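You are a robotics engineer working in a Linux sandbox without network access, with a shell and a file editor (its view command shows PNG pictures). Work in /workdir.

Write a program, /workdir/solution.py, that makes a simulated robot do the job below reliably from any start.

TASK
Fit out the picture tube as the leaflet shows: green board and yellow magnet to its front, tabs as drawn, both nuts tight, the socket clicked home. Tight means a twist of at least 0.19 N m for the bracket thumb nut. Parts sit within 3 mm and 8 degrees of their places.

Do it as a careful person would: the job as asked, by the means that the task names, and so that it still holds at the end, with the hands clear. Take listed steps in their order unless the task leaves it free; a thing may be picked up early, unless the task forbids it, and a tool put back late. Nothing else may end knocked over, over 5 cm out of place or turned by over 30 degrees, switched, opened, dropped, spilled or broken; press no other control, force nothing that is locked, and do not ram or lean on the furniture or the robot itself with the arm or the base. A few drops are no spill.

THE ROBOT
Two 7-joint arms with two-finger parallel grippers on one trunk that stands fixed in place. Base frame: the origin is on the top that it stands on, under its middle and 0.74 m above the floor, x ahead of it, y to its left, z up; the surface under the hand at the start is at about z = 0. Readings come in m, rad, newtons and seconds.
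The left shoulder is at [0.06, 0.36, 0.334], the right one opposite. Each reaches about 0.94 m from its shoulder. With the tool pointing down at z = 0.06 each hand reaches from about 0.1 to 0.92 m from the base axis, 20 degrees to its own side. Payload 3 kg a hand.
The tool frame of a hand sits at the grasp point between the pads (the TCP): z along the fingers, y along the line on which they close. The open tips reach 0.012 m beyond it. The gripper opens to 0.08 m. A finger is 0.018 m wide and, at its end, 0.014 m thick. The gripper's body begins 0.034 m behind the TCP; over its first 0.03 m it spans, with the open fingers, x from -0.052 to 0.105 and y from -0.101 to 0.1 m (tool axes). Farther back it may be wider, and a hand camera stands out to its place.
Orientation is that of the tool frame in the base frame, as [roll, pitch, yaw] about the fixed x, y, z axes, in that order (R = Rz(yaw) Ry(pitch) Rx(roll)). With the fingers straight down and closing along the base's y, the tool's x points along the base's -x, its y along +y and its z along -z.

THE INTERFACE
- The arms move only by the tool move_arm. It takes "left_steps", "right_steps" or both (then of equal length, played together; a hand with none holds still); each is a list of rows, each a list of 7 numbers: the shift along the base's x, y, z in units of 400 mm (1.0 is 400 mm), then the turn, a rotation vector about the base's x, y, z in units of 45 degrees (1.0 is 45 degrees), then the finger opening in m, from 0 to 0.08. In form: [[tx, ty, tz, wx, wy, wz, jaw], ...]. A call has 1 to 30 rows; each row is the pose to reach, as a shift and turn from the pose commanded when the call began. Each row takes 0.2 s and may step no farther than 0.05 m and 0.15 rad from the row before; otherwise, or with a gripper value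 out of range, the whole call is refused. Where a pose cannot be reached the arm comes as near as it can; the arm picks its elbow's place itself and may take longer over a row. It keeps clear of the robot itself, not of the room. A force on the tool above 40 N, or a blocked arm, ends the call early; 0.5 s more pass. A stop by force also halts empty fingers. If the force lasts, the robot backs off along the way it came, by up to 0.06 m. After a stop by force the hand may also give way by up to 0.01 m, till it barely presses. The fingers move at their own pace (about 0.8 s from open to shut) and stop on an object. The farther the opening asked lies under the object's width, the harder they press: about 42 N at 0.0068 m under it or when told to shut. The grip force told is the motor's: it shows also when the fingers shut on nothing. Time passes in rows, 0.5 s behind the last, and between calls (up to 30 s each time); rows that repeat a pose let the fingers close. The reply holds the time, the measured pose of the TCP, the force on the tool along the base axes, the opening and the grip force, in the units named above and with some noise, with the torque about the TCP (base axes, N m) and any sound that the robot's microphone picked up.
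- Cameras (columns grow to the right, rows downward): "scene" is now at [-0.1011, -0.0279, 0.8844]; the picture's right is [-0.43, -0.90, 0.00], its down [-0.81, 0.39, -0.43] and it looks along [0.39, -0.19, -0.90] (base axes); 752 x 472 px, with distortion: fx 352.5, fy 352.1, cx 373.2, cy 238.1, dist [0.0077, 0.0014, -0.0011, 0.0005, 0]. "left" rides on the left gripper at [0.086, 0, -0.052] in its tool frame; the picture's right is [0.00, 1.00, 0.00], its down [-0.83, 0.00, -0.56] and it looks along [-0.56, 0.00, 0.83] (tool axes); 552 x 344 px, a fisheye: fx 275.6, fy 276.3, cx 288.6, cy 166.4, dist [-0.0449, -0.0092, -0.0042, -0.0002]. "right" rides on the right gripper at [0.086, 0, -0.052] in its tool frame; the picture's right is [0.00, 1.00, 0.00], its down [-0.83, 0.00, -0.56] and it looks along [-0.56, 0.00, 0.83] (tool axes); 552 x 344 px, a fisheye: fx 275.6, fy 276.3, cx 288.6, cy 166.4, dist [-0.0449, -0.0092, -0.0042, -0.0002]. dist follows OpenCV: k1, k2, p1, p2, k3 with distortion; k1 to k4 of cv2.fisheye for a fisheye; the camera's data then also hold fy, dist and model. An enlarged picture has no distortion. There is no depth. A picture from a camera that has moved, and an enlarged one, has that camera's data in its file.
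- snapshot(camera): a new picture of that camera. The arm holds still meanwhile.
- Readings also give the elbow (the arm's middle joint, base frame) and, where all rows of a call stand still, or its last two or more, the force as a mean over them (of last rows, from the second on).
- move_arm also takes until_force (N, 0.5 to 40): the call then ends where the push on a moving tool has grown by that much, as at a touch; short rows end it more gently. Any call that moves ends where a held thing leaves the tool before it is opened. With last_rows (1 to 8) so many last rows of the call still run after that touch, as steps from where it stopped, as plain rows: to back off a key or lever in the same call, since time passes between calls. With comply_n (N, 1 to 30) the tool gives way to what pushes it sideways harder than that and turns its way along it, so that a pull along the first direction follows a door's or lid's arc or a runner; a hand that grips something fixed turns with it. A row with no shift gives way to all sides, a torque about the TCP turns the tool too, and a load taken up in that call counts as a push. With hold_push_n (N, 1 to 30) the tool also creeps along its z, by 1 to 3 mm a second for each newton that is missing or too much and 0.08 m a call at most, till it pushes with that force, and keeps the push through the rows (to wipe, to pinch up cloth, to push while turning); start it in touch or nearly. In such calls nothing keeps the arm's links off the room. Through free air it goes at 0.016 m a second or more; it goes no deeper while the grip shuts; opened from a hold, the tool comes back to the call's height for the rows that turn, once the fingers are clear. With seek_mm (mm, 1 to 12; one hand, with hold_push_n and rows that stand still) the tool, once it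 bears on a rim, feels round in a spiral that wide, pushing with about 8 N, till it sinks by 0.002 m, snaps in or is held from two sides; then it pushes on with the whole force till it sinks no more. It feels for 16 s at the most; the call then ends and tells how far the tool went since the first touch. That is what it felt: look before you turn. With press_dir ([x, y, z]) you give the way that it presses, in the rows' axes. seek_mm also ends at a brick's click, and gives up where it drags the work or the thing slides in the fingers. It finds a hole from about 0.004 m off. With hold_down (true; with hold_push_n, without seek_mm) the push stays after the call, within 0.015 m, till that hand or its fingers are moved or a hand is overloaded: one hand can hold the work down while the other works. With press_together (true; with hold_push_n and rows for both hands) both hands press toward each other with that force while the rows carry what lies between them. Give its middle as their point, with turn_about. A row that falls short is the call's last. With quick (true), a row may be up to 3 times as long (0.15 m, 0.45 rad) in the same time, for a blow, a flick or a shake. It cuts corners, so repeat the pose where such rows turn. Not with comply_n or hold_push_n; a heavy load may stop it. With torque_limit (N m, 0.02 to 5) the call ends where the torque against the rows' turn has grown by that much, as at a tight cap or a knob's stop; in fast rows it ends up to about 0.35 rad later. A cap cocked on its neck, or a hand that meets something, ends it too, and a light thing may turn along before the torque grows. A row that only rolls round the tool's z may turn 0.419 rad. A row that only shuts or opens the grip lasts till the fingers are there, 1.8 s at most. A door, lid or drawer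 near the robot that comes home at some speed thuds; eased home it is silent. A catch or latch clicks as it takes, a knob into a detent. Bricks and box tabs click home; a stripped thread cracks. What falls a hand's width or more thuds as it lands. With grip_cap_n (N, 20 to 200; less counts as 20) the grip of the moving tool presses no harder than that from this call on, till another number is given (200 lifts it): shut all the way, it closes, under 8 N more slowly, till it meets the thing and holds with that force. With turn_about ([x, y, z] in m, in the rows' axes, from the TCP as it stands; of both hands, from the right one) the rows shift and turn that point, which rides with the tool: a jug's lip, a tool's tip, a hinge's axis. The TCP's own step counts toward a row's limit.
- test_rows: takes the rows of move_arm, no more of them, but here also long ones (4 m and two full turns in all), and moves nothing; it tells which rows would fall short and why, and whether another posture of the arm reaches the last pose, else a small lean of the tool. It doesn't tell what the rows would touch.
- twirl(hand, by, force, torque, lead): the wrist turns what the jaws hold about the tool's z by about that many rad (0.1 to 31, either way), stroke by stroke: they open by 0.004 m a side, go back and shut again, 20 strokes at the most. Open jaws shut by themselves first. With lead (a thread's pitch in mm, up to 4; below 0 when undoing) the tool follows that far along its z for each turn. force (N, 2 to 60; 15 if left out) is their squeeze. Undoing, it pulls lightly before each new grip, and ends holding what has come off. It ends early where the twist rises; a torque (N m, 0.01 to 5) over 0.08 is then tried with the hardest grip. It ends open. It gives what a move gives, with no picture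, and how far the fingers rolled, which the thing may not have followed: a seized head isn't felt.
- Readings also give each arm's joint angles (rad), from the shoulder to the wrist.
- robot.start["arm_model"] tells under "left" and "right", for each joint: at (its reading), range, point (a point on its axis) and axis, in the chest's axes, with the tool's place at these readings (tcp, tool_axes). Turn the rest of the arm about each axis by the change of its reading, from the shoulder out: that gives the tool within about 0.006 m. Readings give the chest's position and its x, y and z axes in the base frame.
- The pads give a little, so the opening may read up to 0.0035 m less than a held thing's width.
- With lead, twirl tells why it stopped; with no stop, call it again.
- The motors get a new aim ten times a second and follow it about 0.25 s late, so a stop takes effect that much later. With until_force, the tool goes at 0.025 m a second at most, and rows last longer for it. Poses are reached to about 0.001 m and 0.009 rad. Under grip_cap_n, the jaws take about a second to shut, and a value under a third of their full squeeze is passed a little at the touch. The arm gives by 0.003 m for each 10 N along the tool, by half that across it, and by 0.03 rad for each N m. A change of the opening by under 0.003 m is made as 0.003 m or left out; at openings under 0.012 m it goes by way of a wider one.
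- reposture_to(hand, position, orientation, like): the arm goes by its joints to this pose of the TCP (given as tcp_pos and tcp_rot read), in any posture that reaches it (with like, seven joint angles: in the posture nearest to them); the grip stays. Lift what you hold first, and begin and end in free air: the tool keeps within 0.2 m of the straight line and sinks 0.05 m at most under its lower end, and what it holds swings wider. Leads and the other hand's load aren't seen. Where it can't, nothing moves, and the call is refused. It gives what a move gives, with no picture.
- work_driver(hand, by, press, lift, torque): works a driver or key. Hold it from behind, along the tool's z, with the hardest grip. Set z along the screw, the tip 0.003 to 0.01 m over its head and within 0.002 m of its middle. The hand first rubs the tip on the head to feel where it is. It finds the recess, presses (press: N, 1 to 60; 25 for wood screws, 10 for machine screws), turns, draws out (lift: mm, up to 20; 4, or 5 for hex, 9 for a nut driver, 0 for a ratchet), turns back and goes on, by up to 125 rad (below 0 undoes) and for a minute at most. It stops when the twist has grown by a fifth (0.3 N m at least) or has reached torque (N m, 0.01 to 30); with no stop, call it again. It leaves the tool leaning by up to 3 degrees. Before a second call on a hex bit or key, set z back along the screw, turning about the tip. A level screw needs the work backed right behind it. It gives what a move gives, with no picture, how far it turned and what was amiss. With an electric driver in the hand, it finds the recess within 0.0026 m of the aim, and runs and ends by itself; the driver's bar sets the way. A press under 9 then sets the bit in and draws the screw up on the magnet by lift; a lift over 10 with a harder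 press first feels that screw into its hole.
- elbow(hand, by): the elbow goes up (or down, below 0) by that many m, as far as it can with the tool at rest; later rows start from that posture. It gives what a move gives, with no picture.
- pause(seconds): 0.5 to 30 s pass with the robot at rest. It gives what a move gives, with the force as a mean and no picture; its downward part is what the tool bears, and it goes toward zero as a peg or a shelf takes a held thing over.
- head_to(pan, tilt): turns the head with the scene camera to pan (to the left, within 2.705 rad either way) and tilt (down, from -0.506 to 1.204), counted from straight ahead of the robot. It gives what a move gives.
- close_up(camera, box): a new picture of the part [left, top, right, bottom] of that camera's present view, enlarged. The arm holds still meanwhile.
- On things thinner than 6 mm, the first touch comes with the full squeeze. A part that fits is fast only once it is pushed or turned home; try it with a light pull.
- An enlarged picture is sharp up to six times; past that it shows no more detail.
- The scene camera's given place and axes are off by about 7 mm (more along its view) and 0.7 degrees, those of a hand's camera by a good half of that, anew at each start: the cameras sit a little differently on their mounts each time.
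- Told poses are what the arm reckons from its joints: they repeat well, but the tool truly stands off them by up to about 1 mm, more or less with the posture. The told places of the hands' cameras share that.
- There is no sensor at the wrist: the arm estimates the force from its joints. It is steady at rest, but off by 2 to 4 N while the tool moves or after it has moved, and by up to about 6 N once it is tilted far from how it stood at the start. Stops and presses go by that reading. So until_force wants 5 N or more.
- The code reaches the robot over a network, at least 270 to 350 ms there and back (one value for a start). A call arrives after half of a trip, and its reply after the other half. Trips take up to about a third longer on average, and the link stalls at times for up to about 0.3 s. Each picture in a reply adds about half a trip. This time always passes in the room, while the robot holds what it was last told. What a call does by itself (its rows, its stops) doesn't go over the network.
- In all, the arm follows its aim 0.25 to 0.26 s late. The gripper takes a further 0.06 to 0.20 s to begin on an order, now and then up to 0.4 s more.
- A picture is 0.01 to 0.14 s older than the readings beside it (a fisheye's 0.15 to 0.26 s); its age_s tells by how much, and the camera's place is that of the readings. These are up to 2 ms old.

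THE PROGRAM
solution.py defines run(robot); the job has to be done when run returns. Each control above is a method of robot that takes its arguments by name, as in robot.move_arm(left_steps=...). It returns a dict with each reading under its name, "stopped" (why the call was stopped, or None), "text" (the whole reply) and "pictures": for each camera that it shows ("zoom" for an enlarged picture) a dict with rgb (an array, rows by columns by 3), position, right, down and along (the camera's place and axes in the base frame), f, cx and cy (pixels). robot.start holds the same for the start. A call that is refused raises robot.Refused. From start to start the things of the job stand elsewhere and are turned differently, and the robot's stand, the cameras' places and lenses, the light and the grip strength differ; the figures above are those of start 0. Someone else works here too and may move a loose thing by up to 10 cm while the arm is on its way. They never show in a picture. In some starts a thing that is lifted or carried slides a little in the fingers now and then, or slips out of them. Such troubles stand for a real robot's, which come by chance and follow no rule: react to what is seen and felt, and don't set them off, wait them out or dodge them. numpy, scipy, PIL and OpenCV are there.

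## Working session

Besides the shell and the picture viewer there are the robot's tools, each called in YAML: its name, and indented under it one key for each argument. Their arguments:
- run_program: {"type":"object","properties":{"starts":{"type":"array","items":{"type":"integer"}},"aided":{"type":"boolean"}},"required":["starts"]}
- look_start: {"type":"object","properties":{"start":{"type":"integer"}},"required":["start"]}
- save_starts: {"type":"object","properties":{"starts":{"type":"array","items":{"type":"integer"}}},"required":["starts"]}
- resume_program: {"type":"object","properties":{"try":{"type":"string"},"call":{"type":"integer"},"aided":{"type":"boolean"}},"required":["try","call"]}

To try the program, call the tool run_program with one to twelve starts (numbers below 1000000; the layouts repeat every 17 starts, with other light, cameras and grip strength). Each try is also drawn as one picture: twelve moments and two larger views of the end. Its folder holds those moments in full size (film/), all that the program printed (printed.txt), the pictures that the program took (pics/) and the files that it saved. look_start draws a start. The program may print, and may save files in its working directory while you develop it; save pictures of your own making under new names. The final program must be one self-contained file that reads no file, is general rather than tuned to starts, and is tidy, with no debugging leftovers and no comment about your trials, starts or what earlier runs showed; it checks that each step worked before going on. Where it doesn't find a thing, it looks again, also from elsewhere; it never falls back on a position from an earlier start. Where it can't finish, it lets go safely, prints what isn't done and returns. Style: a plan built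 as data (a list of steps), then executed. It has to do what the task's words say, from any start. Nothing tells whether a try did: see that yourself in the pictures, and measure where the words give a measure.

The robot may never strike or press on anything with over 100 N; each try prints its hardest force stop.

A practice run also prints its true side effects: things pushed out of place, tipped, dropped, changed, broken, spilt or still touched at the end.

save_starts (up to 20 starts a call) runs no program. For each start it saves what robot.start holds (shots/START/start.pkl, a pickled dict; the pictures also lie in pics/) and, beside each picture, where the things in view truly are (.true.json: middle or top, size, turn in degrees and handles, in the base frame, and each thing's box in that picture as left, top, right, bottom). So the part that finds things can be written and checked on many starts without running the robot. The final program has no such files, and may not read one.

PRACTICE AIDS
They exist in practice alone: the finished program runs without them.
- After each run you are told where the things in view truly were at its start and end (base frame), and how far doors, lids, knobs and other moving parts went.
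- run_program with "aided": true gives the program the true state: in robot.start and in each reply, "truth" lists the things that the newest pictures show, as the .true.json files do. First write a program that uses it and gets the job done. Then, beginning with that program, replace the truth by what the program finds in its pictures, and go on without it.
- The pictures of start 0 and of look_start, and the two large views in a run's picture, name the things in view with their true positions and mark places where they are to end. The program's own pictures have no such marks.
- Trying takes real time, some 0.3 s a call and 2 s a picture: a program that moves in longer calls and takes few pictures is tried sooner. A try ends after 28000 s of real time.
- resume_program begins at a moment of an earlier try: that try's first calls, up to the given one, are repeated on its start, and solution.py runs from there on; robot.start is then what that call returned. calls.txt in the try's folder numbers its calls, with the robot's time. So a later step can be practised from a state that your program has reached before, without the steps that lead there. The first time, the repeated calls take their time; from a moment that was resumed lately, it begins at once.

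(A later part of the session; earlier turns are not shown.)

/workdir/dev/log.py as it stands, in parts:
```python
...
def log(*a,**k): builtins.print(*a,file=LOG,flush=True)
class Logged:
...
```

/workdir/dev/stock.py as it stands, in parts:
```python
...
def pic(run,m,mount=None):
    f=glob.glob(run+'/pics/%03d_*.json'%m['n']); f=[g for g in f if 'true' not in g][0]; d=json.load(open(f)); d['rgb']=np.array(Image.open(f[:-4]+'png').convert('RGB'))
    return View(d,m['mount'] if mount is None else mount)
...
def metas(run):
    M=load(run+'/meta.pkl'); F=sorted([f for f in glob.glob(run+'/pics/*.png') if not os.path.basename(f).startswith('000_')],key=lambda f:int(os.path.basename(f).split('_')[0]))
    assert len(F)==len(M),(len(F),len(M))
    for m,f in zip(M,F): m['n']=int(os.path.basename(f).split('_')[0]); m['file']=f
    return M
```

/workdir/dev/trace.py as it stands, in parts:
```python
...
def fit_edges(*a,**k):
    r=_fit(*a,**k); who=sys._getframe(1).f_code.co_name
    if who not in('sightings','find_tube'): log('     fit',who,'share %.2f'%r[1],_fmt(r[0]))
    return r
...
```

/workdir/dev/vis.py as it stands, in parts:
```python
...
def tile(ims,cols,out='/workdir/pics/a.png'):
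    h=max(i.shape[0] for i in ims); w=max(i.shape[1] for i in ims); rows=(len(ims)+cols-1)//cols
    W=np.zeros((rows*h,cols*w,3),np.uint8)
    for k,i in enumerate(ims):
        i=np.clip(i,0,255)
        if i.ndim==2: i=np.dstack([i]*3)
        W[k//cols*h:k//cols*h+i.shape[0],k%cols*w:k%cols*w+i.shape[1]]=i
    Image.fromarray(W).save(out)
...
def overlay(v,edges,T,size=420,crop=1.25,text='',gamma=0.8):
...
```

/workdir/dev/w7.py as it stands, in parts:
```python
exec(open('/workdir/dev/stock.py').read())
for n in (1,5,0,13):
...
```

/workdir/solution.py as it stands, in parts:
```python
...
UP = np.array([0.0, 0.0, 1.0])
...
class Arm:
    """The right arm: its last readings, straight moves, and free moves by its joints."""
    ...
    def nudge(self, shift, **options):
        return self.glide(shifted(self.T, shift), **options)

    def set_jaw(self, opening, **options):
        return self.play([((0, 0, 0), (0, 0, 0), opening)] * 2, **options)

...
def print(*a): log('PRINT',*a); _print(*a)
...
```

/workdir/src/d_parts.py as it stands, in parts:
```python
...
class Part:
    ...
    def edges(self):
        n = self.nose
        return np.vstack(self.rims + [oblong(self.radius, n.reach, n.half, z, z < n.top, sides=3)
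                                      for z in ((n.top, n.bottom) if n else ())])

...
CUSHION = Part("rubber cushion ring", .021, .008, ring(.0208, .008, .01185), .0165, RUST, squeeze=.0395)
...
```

resume_program:
  try: "034_start1"
  call: 216
  aided: true

```text
start 1: the program ran to its end; ended at 601 s after 53 calls; force stops 0; side effects: none; picture: runs/039_start1/film.png
truly, at the start (base frame, m): rubber cushion ring middle [0.097, -0.021, 0.004], turned -6.0 degrees; deflection yoke middle [0.066, -0.154, 0.016], turned -62.0 degrees; yoke bracket middle [0.271, -0.389, 0.017], turned -8.0 degrees; red centring ring middle [0.344, -0.07, 0.004], turned 168.0 degrees; blue centring ring middle [0.155, -0.15, 0.004], turned -177.0 degrees; focus magnet middle [0.214, -0.097, 0.007], turned -96.0 degrees; ion trap middle [0.288, 0.028, 0.005], turned -23.0 degrees; bracket thumb nut middle [0.179, -0.461, 0.007], turned -74.0 degrees; bracket thumb nut middle [0.286, -0.461, 0.007], turned -102.0 degrees; neck socket middle [0.378, -0.471, 0.009], turned -89.0 degrees; bracket rest middle [0.271, -0.389, 0.007], turned -98.0 degrees; picture tube middle [0.257, -0.25, 0.086], turned -90.0 degrees; tall glass tube middle [0.229, -0.548, 0.053], turned -90.0 degrees; picture tube leaflet middle [0.55, -0.211, 0.133], turned -101.0 degrees; yellow coil can middle [0.177, -0.548, 0.037], turned -90.0 degrees; black metal tube middle [0.229, -0.598, 0.036], turned -90.0 degrees
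truly, at the end (base frame, m): rubber cushion ring middle [0.206, -0.306, 0.072], turned 11.0 degrees; deflection yoke middle [0.206, -0.307, 0.092], turned -83.0 degrees; yoke bracket middle [0.206, -0.307, 0.111], turned 99.0 degrees; red centring ring middle [0.344, -0.07, 0.004], turned 168.0 degrees; blue centring ring middle [0.155, -0.15, 0.004], turned -177.0 degrees; focus magnet middle [0.214, -0.097, 0.007], turned -96.0 degrees; ion trap middle [0.288, 0.028, 0.005], turned -23.0 degrees; bracket thumb nut middle [0.196, -0.241, 0.126], turned -15.0 degrees; neck socket middle [0.378, -0.471, 0.009], turned -89.0 degrees; picture tube middle [0.206, -0.306, 0.086], turned -81.0 degrees; picture tube leaflet middle [0.55, -0.211, 0.133], turned -101.0 degrees; bracket rest middle [0.271, -0.407, 0.007], turned -90.0 degrees; channel knob middle [0.24, 0.145, 0.01], turned -90.0 degrees; detent star middle [0.32, 0.16, 0.006], turned -90.0 degrees; turret leaflet middle [0.564, 0.38, 0.133], turned -90.0 degrees; nylon collar middle [0.25, 0.205, 0.005], turned -90.0 degrees
tighten a bracket thumb nut: the nut isn't between the fingers
tighten a bracket thumb nut: the nut isn't between the fingers
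tighten a bracket thumb nut: the nut isn't between the fingers
tighten a bracket thumb nut: the nut isn't between the fingers
tighten a bracket thumb nut: the nut isn't between the fingers
Not done: tighten a bracket thumb nut; fit the red centring ring; fit the blue centring ring; fit the focus magnet; fit the ion trap; fit the neck socket; take the hand clear
```

```bash
cd /workdir; r=$(ls runs | tail -1); grep -v repost runs/$r/log.txt | sed 's/move_a //; s/stopped in row \([0-9]*\) (right hand): the/STOP \1/' | cut -c1-150 | awk '/STOP|seen|PRINT|REFUS|heard/ {print} {l[NR]=$0} END {print "..."; for(i=NR-24;i<=NR;i++) print l[i]}'
```

```text
  -> seen (255.4 -183.8 113.8) az -179.6 tilt 0.0 truth ([0.196, -0.241, 0.126], -15.0, 0)
PRINT tighten a bracket thumb nut: the nut isn't between the fingers
  -> seen (257.6 -183.7 120.7) az -179.6 tilt 0.0 truth ([0.196, -0.241, 0.126], -15.0, 0)
PRINT tighten a bracket thumb nut: the nut isn't between the fingers
  -> seen (255.0 -183.7 114.1) az -179.6 tilt 0.0 truth ([0.196, -0.241, 0.126], -15.0, 0)
PRINT tighten a bracket thumb nut: the nut isn't between the fingers
  -> seen (255.3 -183.8 114.4) az -179.6 tilt 0.0 truth ([0.196, -0.241, 0.126], -15.0, 0)
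PRINT tighten a bracket thumb nut: the nut isn't between the fingers
  -> seen (257.8 -183.8 120.4) az -179.6 tilt 0.0 truth ([0.196, -0.241, 0.126], -15.0, 0)
PRINT tighten a bracket thumb nut: the nut isn't between the fingers
PRINT Not done: tighten a bracket thumb nut; fit the red centring ring; fit the blue centring ring; fit the focus magnet; fit the ion trap; fit the ne
...
   #38 t=577 (2.1) p=[0.2554, -0.1841, 0.1358] w=0.0338 g=0 F=[-0.7, -1.2, 1.1] Tz=0.01 
   #39 t=578 (1.8) p=[0.2554, -0.1842, 0.1358] w=0.0000 g=20 F=[-0.7, -1.3, 1.1] Tz=-0.01 
   #40 t=580 (1.5) p=[0.2554, -0.1842, 0.1357] w=0.0421 g=0 F=[-0.6, -1.3, 1.0] Tz=0.01 
   #41 t=582 (2.5) p=[0.2555, -0.1839, 0.1357] w=0.0421 g=0 F=[-0.1, -1.0, 0.3] Tz=-0.03 
   #42 t=584 (2.0) p=[0.2557, -0.1334, 0.1349] w=0.0421 g=0 F=[-0.6, -1.7, 0.5] Tz=0.09 
PRINT tighten a bracket thumb nut: the nut isn't between the fingers
back_off
tighten bracket thumb nut-1
   #43 t=585 (1.3) p=[0.2556, -0.1335, 0.135] w=0.0421 g=0 F=[-0.7, -1.6, 0.6] Tz=0.11 
   #45 t=590 (3.1) p=[0.256, -0.1834, 0.1351] w=0.0421 g=0 F=[-2.4, -0.7, 0.7] Tz=0.02 
sight bracket thumb nut-1 [0.12, 0.113]
   #46 close_up 
     fit sight share 0.19 (257.8 -183.8 120.4) az -179.6 tilt 0.0
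     fit sight share 0.14 (255.4 -183.8 114.0) az -179.6 tilt 0.0
  -> seen (257.8 -183.8 120.4) az -179.6 tilt 0.0 truth ([0.196, -0.241, 0.126], -15.0, 0)
   #47 t=592 (2.4) p=[0.2581, -0.1845, 0.1356] w=0.0421 g=0 F=[0.5, 0.0, 1.4] Tz=-0.07 
turn_nut 2.3581852429530796
   #48 t=594 (2.0) p=[0.2581, -0.1845, 0.1355] w=0.0341 g=0 F=[0.4, 0.0, 1.4] Tz=-0.08 
   #49 t=596 (1.8) p=[0.2581, -0.1845, 0.1355] w=0.0000 g=19 F=[0.4, -0.1, 1.4] Tz=-0.06 
   #50 t=597 (1.6) p=[0.2581, -0.1845, 0.1354] w=0.0423 g=0 F=[0.4, -0.1, 1.4] Tz=-0.08 
   #51 t=600 (2.5) p=[0.2578, -0.1844, 0.1349] w=0.0423 g=0 F=[-0.6, -0.8, 0.6] Tz=-0.03 
   #52 t=601 (1.8) p=[0.2562, -0.1334, 0.1351] w=0.0423 g=0 F=[-0.8, -1.7, -0.4] Tz=0.16 
PRINT tighten a bracket thumb nut: the nut isn't between the fingers
back_off
PRINT Not done: tighten a bracket thumb nut; fit the red centring ring; fit the blue centring ring; fit the focus magnet; fit the ion trap; fit the ne
```

```bash
cd /workdir; head -16 runs/039_start1/log.txt | cut -c1-200; sed -n 374,386p runs/034_start1/log.txt | cut -c1-200; sed -n 212,220p runs/034_start1/calls.txt
```

```text
   #1 snapshot 
STEP 10 tighten a bracket thumb nut call 0
tighten bracket thumb nut-1
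   #1 move_a t=510 (2.5) p=[0.2562, -0.3639, 0.1322] w=0.0426 g=3 F=[-2.8, 5.8, 1.2] Tz=-0.1 
   #2 repost t=513 (4.6) p=[0.3341, -0.4107, 0.1402] w=0.0419 g=0 F=[-1.1, -0.7, 0.9] Tz=0.12 q=[-1.29, -0.47, 1.01, 2.9, -2.17, -0.24, 0.73] 
   #3 repost t=516 (3.0) p=[0.3314, -0.1494, 0.1219] w=0.0419 g=0 F=[-2.0, -1.5, 1.0] Tz=0.04 q=[-1.39, -0.19, 1.86, 2.62, -2.35, -0.26, -0.98] 
   #4 repost t=518 (2.3) p=[0.2555, -0.1337, 0.1353] w=0.0419 g=0 F=[-1.3, -1.1, 1.0] Tz=0.04 q=[-1.37, -0.24, 2.11, 2.51, -2.74, -0.55, -1.17] 
   #5 move_a t=521 (2.4) p=[0.2566, -0.1836, 0.135] w=0.0419 g=0 F=[-1.2, -0.7, 0.1] Tz=-0.06 
sight bracket thumb nut-1 [0.12, 0.113]
   #6 close_up 
     fit sight share 0.14 (256.2 -183.7 120.7) az -179.6 tilt 0.0
     fit sight share 0.19 (255.4 -183.8 113.8) az -179.6 tilt 0.0
  -> seen (255.4 -183.8 113.8) az -179.6 tilt 0.0 truth ([0.196, -0.241, 0.126], -15.0, 0)
   #7 move_a t=524 (2.4) p=[0.2559, -0.1834, 0.1351] w=0.0419 g=0 F=[-0.7, -0.7, -0.1] Tz=-0.04 
turn_nut 2.3581852429530796
   #8 move_a t=525 (1.6) p=[0.2558, -0.1833, 0.135] w=0.0338 g=0 F=[-0.8, -0.7, 0.0] Tz=-0.03 
sight bracket thumb nut1 [0.113, 0.12]
   #213 close_up 
     fit sight share 0.69 (257.0 -315.7 112.9) az -179.6 tilt 0.0
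     fit sight share 0.18 (257.1 -315.7 118.4) az -179.6 tilt 0.0
  -> seen (257.0 -315.7 112.9) az -179.6 tilt 0.0 truth ([0.258, -0.317, 0.12], -138.0, 0)
   #214 move_a t=508 (1.4) p=[0.2575, -0.3166, 0.1319] w=0.0417 g=0 F=[-0.5, -1.7, -0.1] Tz=-0.05 
   #215 move_a t=509 (0.9) p=[0.2574, -0.3166, 0.1318] w=0.0417 g=0 F=[-0.9, -1.2, 0.3] Tz=-0.07 
   #216 move_a t=511 (1.5) p=[0.2579, -0.3659, 0.1326] w=0.0417 g=0 F=[-0.3, -0.6, 0.9] Tz=0.15 
tighten bracket thumb nut-1
   #217 move_a t=512 (1.0) p=[0.2578, -0.3659, 0.1325] w=0.0417 g=0 F=[0.0, -0.5, 0.4] Tz=0.21 
   #218 repost t=515 (2.6) p=[0.4331, -0.1723, 0.2063] w=0.0417 g=0 F=[-1.6, -0.9, 0.9] Tz=-0.01 q=[-1.39, -0.31, 1.7, 2.31, -2.58, -0.53, -0.65] 
   #219 repost t=517 (1.7) p=[0.2557, -0.1337, 0.1319] w=0.0417 g=0 F=[-1.0, -0.9, 0.7] Tz=0.09 q=[-1.4, -0.24, 2.14, 2.51, -2.74, -0.54, -1.18] 
   #220 move_a t=520 (2.6) p=[0.2557, -0.1838, 0.1318] w=0.0417 g=0 F=[-0.4, -1.3, 0.1] Tz=-0.13 
212 506.1 s move_arm
213 506.4 s close_up
214 508.1 s move_arm
215 509.1 s move_arm
216 510.7 s move_arm
217 512.0 s move_arm
218 515.2 s reposture_to
219 517.0 s reposture_to
220 519.9 s move_arm
```

View /workdir/runs/039_start1/film.png

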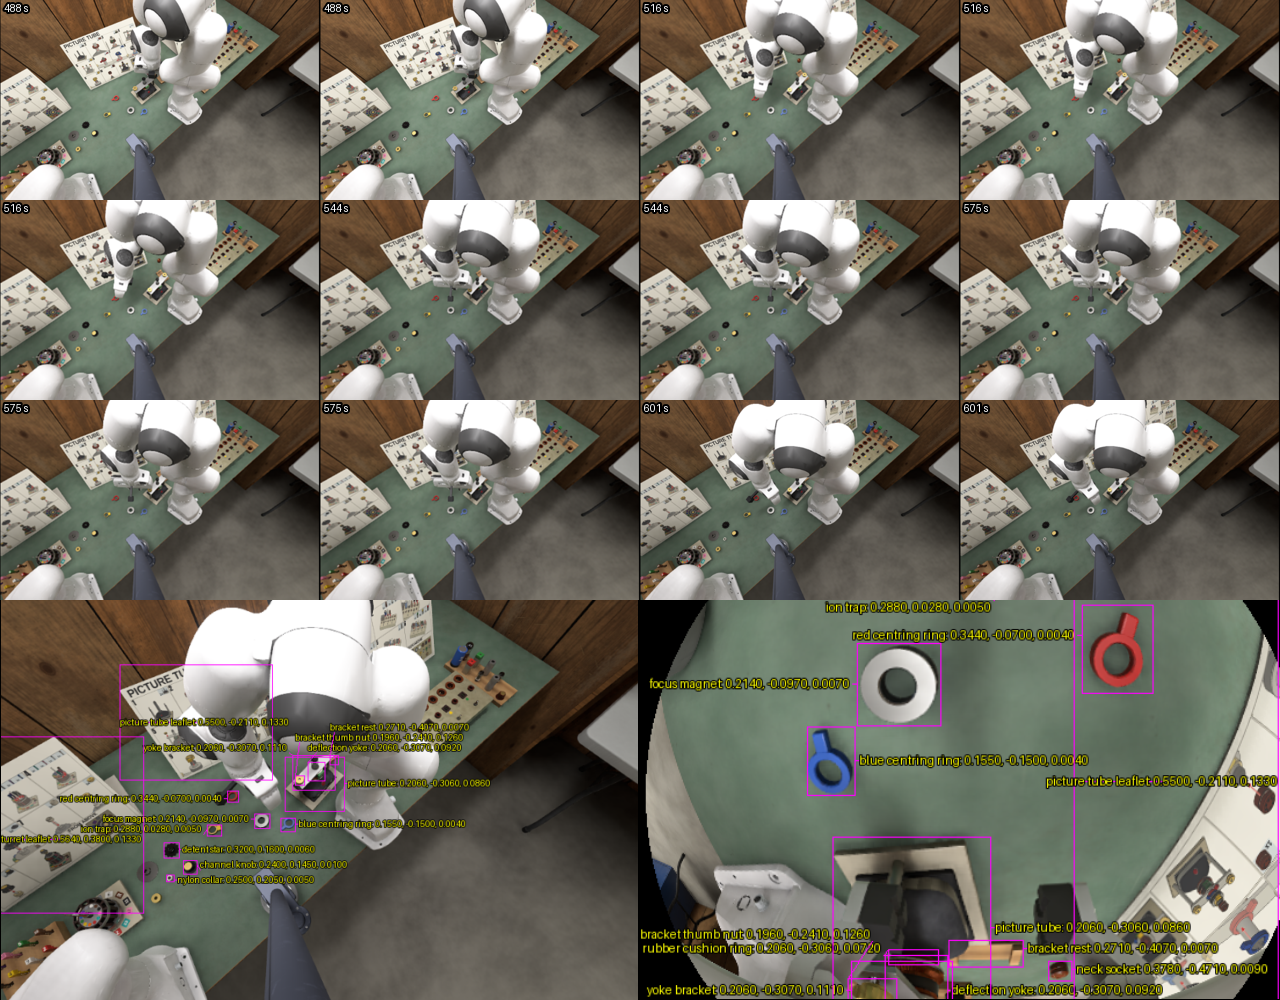

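```bash
cd /workdir; grep -v "repost\|snapshot\|close_up" runs/034_start1/log.txt | sed 's/move_a //' | grep -B32 -A14 -m1 "PRINT" | cut -c1-190 | grep -v "^look_round\|map_bench"; echo; grep -v "repost\|snapshot\|close_up" runs/034_start16/log.txt | sed 's/move_a //' | grep -B7 -A16 -m1 "PRINT" | cut -c1-190 | grep -v "look_round\|map_bench\|-> [a-q]"
```

```text
   #276 t=651 (2.7) p=[0.2573, -0.2474, 0.1837] w=0.0322 g=25 F=[-1.5, -1.3, 0.8] Tz=0.2 
   #277 t=655 (5.6) p=[0.257, -0.247, 0.1347] w=0.0322 g=25 F=[-1.4, -1.9, -0.3] Tz=0.17 
release
   #278 t=656 (1.7) p=[0.257, -0.247, 0.1348] w=0.0503 g=0 F=[-1.4, -2.0, -0.1] Tz=0.16 
   #279 t=658 (1.2) p=[0.2569, -0.2469, 0.2059] w=0.0503 g=0 F=[-0.5, -1.4, -0.4] Tz=0.08 
inspect red centring ring
sight red centring ring [np.float64(0.113)]
     fit sight share 0.57 (256.0 -249.4 113.2) az 132.1 tilt 0.0
  -> seen (256.0 -249.4 113.2) az 132.1 tilt 0.0 truth ([0.252, -0.245, 0.117], -139.0, 0)
  inspect (array([-0.1971,  0.1084,  0.1556]), np.float64(-0.487546889522322))
fit blue centring ring
fetch blue centring ring
ways blue centring ring blue centring ring(154.1 -156.5 0.0) az 89.5 tilt 0.0
places_for blue centring ring(154.1 -156.5 0.0) az 89.5 tilt 0.0
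free_spots
pick blue centring ring(154.1 -156.5 0.0) az 89.5 tilt 0.0 score 0.114 side 200 lean 10 slide 0.000
   #281 t=663 (3.4) p=[0.257, -0.2469, 0.2058] w=0.0503 g=0 F=[-0.7, -1.5, 0.3] Tz=0.08 
     sightings blue centring ring ['0.76 (154.5 -156.0 -0.0) az 92.3 tilt 0.0', '0.19 (156.5 -161.5 0.5) az 96.2 tilt 0.0']
   #286 t=671 (1.3) p=[0.1545, -0.155, 0.0339] w=0.0503 g=0 F=[-1.1, -1.0, 0.9] Tz=-0.03 
   #287 t=674 (2.0) p=[0.1544, -0.1559, 0.0153] w=0.0503 g=0 F=[-1.8, -1.8, 0.4] Tz=0.03 
   #288 t=675 (1.5) p=[0.154, -0.156, 0.0152] w=0.0324 g=25 F=[-1.5, -1.9, 1.2] Tz=0.06 
   #289 t=676 (1.8) p=[0.1542, -0.1563, 0.075] w=0.0324 g=25 F=[-1.7, -0.9, 0.7] Tz=0.03 
lay_down (154.1 -156.5 0.0) az -60.0 tilt 0.0
   #297 t=693 (1.4) p=[0.1545, -0.1569, 0.0455] w=0.0324 g=25 F=[-1.1, -1.0, 1.2] Tz=-0.12 
   #298 t=696 (4.4) p=[0.1545, -0.1567, 0.0153] w=0.0322 g=25 F=[-1.1, -0.9, 3.0] Tz=0.11 stopped in row 11 (right hand): the force on the tool changed by as much as was asked; the commanded
release
   #299 t=697 (1.3) p=[0.1539, -0.1561, 0.0154] w=0.0503 g=0 F=[-0.4, -0.7, 1.9] Tz=0.1 
   #300 t=699 (1.1) p=[0.1543, -0.1567, 0.0754] w=0.0503 g=0 F=[-0.3, 0.0, 0.2] Tz=-0.06 
ways blue centring ring blue centring ring(154.1 -156.5 0.0) az -60.0 tilt 0.0
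pick blue centring ring(154.1 -156.5 0.0) az -60.0 tilt 0.0 score 0.183 side -18 lean 40 slide 0.000
   #301 t=701 (1.7) p=[0.1539, -0.1567, 0.0752] w=0.0503 g=0 F=[-0.7, 0.0, 0.5] Tz=-0.05 
     sightings blue centring ring []
PRINT fit the blue centring ring: the blue centring ring isn't where it was
back_off
   #307 t=711 (1.1) p=[0.1534, -0.1548, 0.0794] w=0.0503 g=0 F=[-1.1, -1.9, 1.3] Tz=0.23 
fit blue centring ring
fetch blue centring ring
take_stock
   #308 t=713 (1.3) p=[0.1535, -0.1548, 0.0794] w=0.0800 g=0 F=[-1.1, -1.9, 1.3] Tz=0.26 
  -> focus magnet(213.4 -96.8 0.0) az 0.0 tilt 0.0 truth ([0.214, -0.097, 0.007], -96.0)
  -> ion trap(288.6 33.1 0.0) az -108.4 tilt 0.0 truth ([0.288, 0.028, 0.005], -23.0)
  -> blue centring ring(122.9 -98.0 0.0) az -57.9 tilt 0.0 truth ([0.128, -0.104, 0.004], 30.0)
  -> neck socket(378.3 -471.7 0.0) az 0.1 tilt 0.0 truth ([0.378, -0.471, 0.009], -89.0)
  cpu 14 s
ways blue centring ring blue centring ring(122.9 -98.0 0.0) az -57.9 tilt 0.0

fetch rubber cushion ring
ways rubber cushion ring rubber cushion ring(209.1 -224.2 0.0) az 0.0 tilt 0.0
pick rubber cushion ring(209.1 -224.2 0.0) az 0.0 tilt 0.0 score 0.156 side 0 lean 45 slide 0.000
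   #43 t=114 (16.5) p=[0.2735, -0.3096, 0.2211] w=0.0580 g=0 F=[-0.3, 2.1, 0.8] Tz=0.17 
     sightings rubber cushion ring ['0.87 (210.6 -223.8 -0.9) az 0.0 tilt 0.0']
   #46 t=119 (1.1) p=[0.2101, -0.2219, 0.0359] w=0.0580 g=0 F=[-0.1, 0.1, 0.8] Tz=0.21 
   #47 t=121 (1.7) p=[0.2106, -0.2204, 0.0229] w=0.0580 g=0 F=[0.4, 0.7, 1.3] Tz=0.14 stopped in row 7 (right hand): the force on the tool changed by as much as was asked; the commanded pose
PRINT fit the rubber cushion ring: the hand met something beside the rubber cushion ring
back_off
   #48 t=124 (2.7) p=[0.2103, -0.2217, 0.0793] w=0.0580 g=0 F=[0.0, 0.4, -0.5] Tz=0.21 
fit rubber cushion ring
fetch rubber cushion ring
take_stock
   #49 t=126 (0.8) p=[0.2103, -0.2217, 0.0791] w=0.0799 g=0 F=[-0.1, 0.5, -0.6] Tz=0.21 
  -> yoke bracket(237.9 -494.9 14.0) az 1.4 tilt 0.0 truth ([0.238, -0.492, 0.017], 1.0)
  -> rubber cushion ring(273.0 -225.7 0.0) az 0.0 tilt 0.0 truth ([0.272, -0.223, 0.004], 96.0)
```

```bash
cd /workdir; for r in 4 1 10 13 15 16; do echo "== $r"; grep -v "snapshot\|close_up" runs/034_start$r/log.txt | sed 's/move_a //; s/ q=.*\] / /; s/ F=.*Tz=[^ ]*//; s/ t=[0-9]* ([0-9.]*)//; s/p=\[[^,]*,[^,]*,//' | awk '/^fit rubber/{f=1} /^fit defl/{f=0} f' | grep -v "g=0 *$" | grep "^   #\|PRINT\|held\|hold" | cut -c1-150 | (if [ $r = 4 ]; then cat; else grep -v repost | tr -s ' ' | tr '\n' ';' | cut -c1-600; echo; fi); done
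```

```text
== 4
   #50  0.0156] w=0.0363 g=18 stopped in row 2 (right hand): the held thing left the tool; the commanded pose is now the measured one
PRINT fit the rubber cushion ring: the rubber cushion ring isn't in the hand
   #92  0.0155] w=0.0390 g=7 stopped in row 2 (right hand): the held thing left the tool; the commanded pose is now the measured one
PRINT fit the rubber cushion ring: the rubber cushion ring isn't in the hand
   #139  0.0156] w=0.0402 g=3 stopped in row 2 (right hand): the held thing left the tool; the commanded pose is now the measured one
   #140  0.0748] w=0.0405 g=3 
   #141 repost  0.1294] w=0.0405 g=4 
   #142 repost  0.1956] w=0.0405 g=4 
gauge_hold
     fit gauge_hold share 0.76 (289.1 -230.4 179.0) az -150.6 tilt 0.1
     fit gauge_hold share 0.81 (289.3 -230.2 178.5) az -150.6 tilt 2.5
     fit gauge_hold share 0.81 (289.3 -230.2 178.4) az -150.6 tilt 2.5
  -> held (289.1 -230.4 179.0) az -150.6 tilt 0.1 truth ([0.289, -0.232, 0.185], -177.0, 0)
   #146  0.1978] w=0.0405 g=3 
   #147  0.1858] w=0.0405 g=3 
   #148  0.1313] w=0.0417 g=7 
== 1
 #50 0.0158] w=0.0400 g=4 ; #51 0.0761] w=0.0400 g=4 ;gauge_hold; fit gauge_hold share 0.67 (289.1 -230.4 179.2) az -150.5 tilt 0.3; fit gauge_hold share 0.76 (289.4 -230.1 178.3) az -150.6 tilt 3.8; fit gauge_hold share 0.76 (289.4 -230.1 178.2) az -150.6 tilt 3.9; -> held (289.4 -230.1 178.3) az -150.6 tilt 3.8 truth ([0.289, -0.231, 0.184], 4.0, 0); #56 0.1992] w=0.0400 g=4 ; #57 0.1858] w=0.0400 g=4 ; #58 0.1287] w=0.0413 g=8 ;

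== 10
 #49 0.0162] w=0.0396 g=4 stopped in row 2 (right hand): the held thing left the tool; the commanded pose is now the measured one; #50 0.076] w=0.0396 g=4 ;gauge_hold; fit gauge_hold share 0.64 (289.4 -416.5 178.6) az 153.5 tilt 0.5; fit gauge_hold share 0.77 (290.2 -416.9 177.0) az 153.5 tilt 4.0; fit gauge_hold share 0.76 (290.2 -416.9 176.9) az 153.5 tilt 4.3; -> held (290.2 -416.9 177.0) az 153.5 tilt 4.0 truth ([0.29, -0.416, 0.184], -77.0, 0); #57 0.2014] w=0.0396 g=5 ; #58 0.1865] w=0.0396 g=5 ; #59 0.1313] w=0.0410 g=5 ;

== 13
 #52 0.0158] w=0.0401 g=3 stopped in row 2 (right hand): the held thing left the tool; the commanded pose is now the measured one; #53 0.0755] w=0.0403 g=3 ;gauge_hold; fit gauge_hold share 0.65 (288.9 -465.8 179.8) az 155.0 tilt 0.2; fit gauge_hold share 0.81 (290.0 -466.3 177.8) az 155.0 tilt 4.0; fit gauge_hold share 0.81 (290.0 -466.3 177.8) az 155.0 tilt 4.0; -> held (290.0 -466.3 177.8) az 155.0 tilt 4.0 truth ([0.289, -0.466, 0.185], 10.0, 1); #65 0.2] w=0.0401 g=3 ; #66 0.1862] w=0.0401 g=3 ; #67 0.1719] w=0.0414 g=7 stopped in row 7 (right hand): the force on the tool changed by as mu

== 15
 #50 0.0157] w=0.0388 g=5 ; #51 0.0754] w=0.0388 g=5 ;gauge_hold; fit gauge_hold share 0.64 (286.1 -475.1 179.1) az 140.3 tilt 0.4; fit gauge_hold share 0.75 (286.6 -475.6 177.5) az 140.3 tilt 4.0; fit gauge_hold share 0.75 (286.7 -475.7 177.4) az 140.3 tilt 4.4; -> held (286.7 -475.7 177.4) az 140.3 tilt 4.4 truth ([0.286, -0.474, 0.184], -25.0, 0); #57 0.2006] w=0.0388 g=5 ; #58 0.1865] w=0.0388 g=5 ; #59 0.1327] w=0.0405 g=4 ;

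== 16
 #47 0.0229] w=0.0580 g=0 stopped in row 7 (right hand): the force on the tool changed by as much as was asked; the commanded pose now l;PRINT fit the rubber cushion ring: the hand met something beside the rubber cushion ring; #89 0.0155] w=0.0389 g=5 ; #90 0.0762] w=0.0389 g=5 ;gauge_hold; fit gauge_hold share 0.66 (292.1 -348.3 178.5) az -177.2 tilt 0.2; fit gauge_hold share 0.75 (292.6 -348.2 177.4) az -177.2 tilt 3.9; fit gauge_hold share 0.75 (292.6 -348.2 177.4) az -177.2 tilt 3.9; -> held (292.6 -348.2 177.4) az -177.2 tilt 3.9 truth ([0.292, -0.349, 0.184], -43.0, 0); #98 0.1998] w=0.0
```

```bash
cd /workdir; cat > dev/e1.py <<'E'
import re
def run(robot):
    R=Logged(robot); arm=Arm(R); arm.jaw=.058; still=np.zeros(3)
    print(arm.T[:3,3],arm.width)
    def st(): return '%.1f/%.0f%s'%(arm.width*1000,arm.squeeze,'S' if arm.stopped else '')
    for name,pre,goal in (('direct',.058,.0395),('near',.044,.0395),('near',.044,.0385),('cap',.044,0)):
        out=[]
        for k in range(7 if goal else 3):
            arm.set_jaw(.05); arm.set_jaw(pre)
            arm.set_jaw(goal,**({} if goal else dict(grip_cap_n=20))); s=st()
            if not goal: arm.set_jaw(.0395); s+='>'+st()
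            arm.nudge(UP*.01); s+='>'+st(); arm.nudge(-UP*.01); out.append(s)
        print(name,goal,' '.join(out))
    arm.set_jaw(.058)
E
cat src/[a-d]_*.py src/g_plan.py dev/log.py dev/e1.py > solution.py; grep -A8 "#4[89] " runs/034_start4/log.txt | head -5 | cut -c1-150;  grep "#93 " runs/034_start4/log.txt | cut -c1-200
```

```text
   #48 move_a t=124 (0.8) p=[0.1367, -0.2128, 0.0363] w=0.0579 g=0 F=[1.0, 2.3, -1.2] Tz=-0.11 
   #49 move_a t=126 (1.9) p=[0.1361, -0.2122, 0.0157] w=0.0579 g=0 F=[0.7, 0.7, 0.7] Tz=-0.07 
   #50 move_a t=128 (1.5) p=[0.136, -0.2123, 0.0156] w=0.0363 g=18 F=[0.4, -0.1, -0.6] Tz=-0.13 stopped in row 2 (right hand): the held thing left the
PRINT fit the rubber cushion ring: the rubber cushion ring isn't in the hand
back_off
   #93 move_a t=228 (1.4) p=[0.1366, -0.2125, 0.0749] w=0.0396 g=0 F=[0.4, 0.7, -2.8] Tz=-0.27 
```

resume_program:
  try: "034_start4"
  call: 49
  aided: true

```text
start 4: the program ran to its end; ended at 293 s after 124 calls; force stops 0; side effects: none; picture: runs/040_start4/film.png
truly, at the start (base frame, m): rubber cushion ring middle [0.137, -0.216, 0.004], turned -107.0 degrees; deflection yoke middle [0.161, -0.094, 0.016], turned 77.0 degrees; yoke bracket middle [0.255, -0.381, 0.017], turned 7.0 degrees; red centring ring middle [0.397, -0.011, 0.004], turned -139.0 degrees; blue centring ring middle [0.441, -0.165, 0.004], turned 17.0 degrees; focus magnet middle [0.307, 0.013, 0.007], turned 51.0 degrees; ion trap middle [0.199, 0.017, 0.005], turned -37.0 degrees; bracket thumb nut middle [0.208, -0.455, 0.007], turned -112.0 degrees; bracket thumb nut middle [0.372, -0.366, 0.007], turned -53.0 degrees; neck socket middle [0.44, -0.341, 0.009], turned -64.0 degrees; picture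 tube leaflet middle [0.591, -0.136, 0.133], turned -88.0 degrees; tall glass tube middle [0.229, -0.548, 0.053], turned -90.0 degrees; black metal tube middle [0.229, -0.598, 0.036], turned -90.0 degrees; yellow coil can middle [0.177, -0.548, 0.037], turned -90.0 degrees; red metal tube middle [0.177, -0.598, 0.036], turned -90.0 degrees; chassis leaflet middle [0.414, -0.815, 0.133], turned -90.0 degrees
truly, at the end (base frame, m): rubber cushion ring middle [0.137, -0.215, 0.004], turned -105.0 degrees; yoke bracket middle [0.255, -0.381, 0.017], turned 7.0 degrees; red centring ring middle [0.397, -0.011, 0.004], turned -139.0 degrees; blue centring ring middle [0.441, -0.165, 0.004], turned 17.0 degrees; focus magnet middle [0.307, 0.013, 0.007], turned 51.0 degrees; ion trap middle [0.199, 0.017, 0.005], turned -37.0 degrees; bracket thumb nut middle [0.208, -0.455, 0.007], turned -112.0 degrees; bracket thumb nut middle [0.372, -0.366, 0.007], turned -53.0 degrees; neck socket middle [0.44, -0.341, 0.009], turned -64.0 degrees; picture tube middle [0.257, -0.25, 0.086], turned -90.0 degrees; bracket rest middle [0.255, -0.381, 0.007], turned -83.0 degrees; tube shield middle [0.125, -0.548, 0.043], turned -90.0 degrees; yellow coil can middle [0.177, -0.548, 0.037], turned -90.0 degrees; tall glass tube middle [0.229, -0.548, 0.053], turned -90.0 degrees; turret leaflet middle [0.564, 0.38, 0.133], turned -90.0 degrees; fluted knob middle [0.021, -0.548, 0.025], turned -90.0 degrees
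[ 0.1362 -0.2121  0.0158] 0.0579
direct 0.0395 40.2/4>40.2/4 40.5/4>40.5/3 40.5/3>40.5/3 40.5/2>40.5/3 40.8/3>40.8/3 40.8/3>40.8/3 40.8/3>40.8/3
near 0.0395 40.8/3>40.8/3 40.8/3>40.8/2 40.8/3>40.8/3 40.8/3>40.8/2 40.8/3>40.8/2 40.8/2>40.8/2 40.8/3>40.8/2
near 0.0385 40.2/4>40.2/4 39.9/4>39.9/5 39.6/5>39.6/6 40.2/4>40.2/4 39.9/5>39.9/5 39.6/5>39.6/5 40.2/4>40.2/4
cap 0 36.6/15>40.8/2>40.5/2 36.6/15>40.5/3>40.5/3 36.6/16>40.5/3>40.5/3
```

```bash
cd /workdir; cat > /tmp/t.py <<'E'
exec(open('/workdir/dev/stock.py').read())
import re
for run in sorted(glob.glob('/workdir/runs/034*')):
    L=open(run+'/log.txt').read().split('\n'); out=[]
    for i,l in enumerate(L):
        if l.startswith('gauge_hold'):
            sh=[]; j=i+1
            while '-> held' not in L[j] and j<i+25:
                m=re.search(r'gauge_hold share (\S+).*tilt (\S+)',L[j]); j+=1
                if m: sh.append((float(m[1]),float(m[2])))
            m=re.search(r'tilt (\S+) truth .*, (\d+)\)',L[j])
            out.append('%.2f/%.2f t%.0f(%s)'%(sh[0][0],*max(sh[1:]),m and m[2]))
    print(run[-7:],' | '.join(out))
ims=[]
for run in sorted(glob.glob('/workdir/runs/034*'))[:4]:
    m=[m for m in metas(run) if m['who']=='gauge_hold'][0]; v=pic(run,m); T=m['T']@np.linalg.inv(m['tool'])
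    T,s=fit_edges([v],CUSHION.edges(),T,(.002,.002,.001,.005,.005,0),.002); ims.append(overlay(v,CUSHION.edges(),T,420,1.2,'%.2f'%s))
tile(ims,4)
E
OMP_NUM_THREADS=1 python3 /tmp/t.py
```

```text
_start1 0.67/0.76 t4(0) | 0.85/0.85 t0(0) | 0.49/0.53 t0(0) | 0.67/0.73 t3(0) | 0.75/0.77 t2(0) | 0.67/0.68 t1(0) | 0.83/0.84 t1(0) | 0.78/0.78 t0(0) | 0.78/0.78 t0(0) | 0.80/0.80 t0(0)
start10 0.64/0.77 t4(0) | 0.86/0.87 t0(0) | 0.68/0.68 t3(0) | 0.62/0.69 t4(0) | 0.74/0.75 t1(0) | 0.76/0.76 t0(0) | 0.67/0.71 t3(2) | 0.76/0.76 t0(0) | 0.85/0.86 t0(0) | 0.79/0.81 t1(2)
start13 0.65/0.81 t4(1) | 0.47/0.74 t7(8) | 0.86/0.86 t0(0) | 0.60/0.62 t4(0) | 0.66/0.66 t1(0) | 0.65/0.66 t1(0) | 0.69/0.69 t1(0) | 0.79/0.80 t1(1) | 0.74/0.74 t0(0) | 0.85/0.85 t0(0) | 0.77/0.77 t0(0)
start15 0.64/0.75 t4(0) | 0.85/0.88 t0(0) | 0.55/0.58 t4(0) | 0.66/0.76 t4(0) | 0.68/0.72 t3(0) | 0.81/0.82 t0(0) | 0.75/0.76 t1(0) | 0.79/0.79 t0(0) | 0.76/0.77 t0(0) | 0.86/0.86 t1(0)
start16 0.66/0.75 t4(0) | 0.91/0.91 t0(0) | 0.60/0.60 t2(0) | 0.64/0.66 t2(0) | 0.57/0.68 t5(0) | 0.71/0.73 t2(5)
_start4 0.76/0.81 t2(0) | 0.84/0.84 t0(0) | 0.70/0.72 t8(0) | 0.71/0.77 t2(0) | 0.72/0.74 t2(0) | 0.75/0.75 t1(0) | 0.81/0.81 t1(0) | 0.80/0.80 t0(0) | 0.83/0.84 t0(0) | 0.84/0.84 t0(0)
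```

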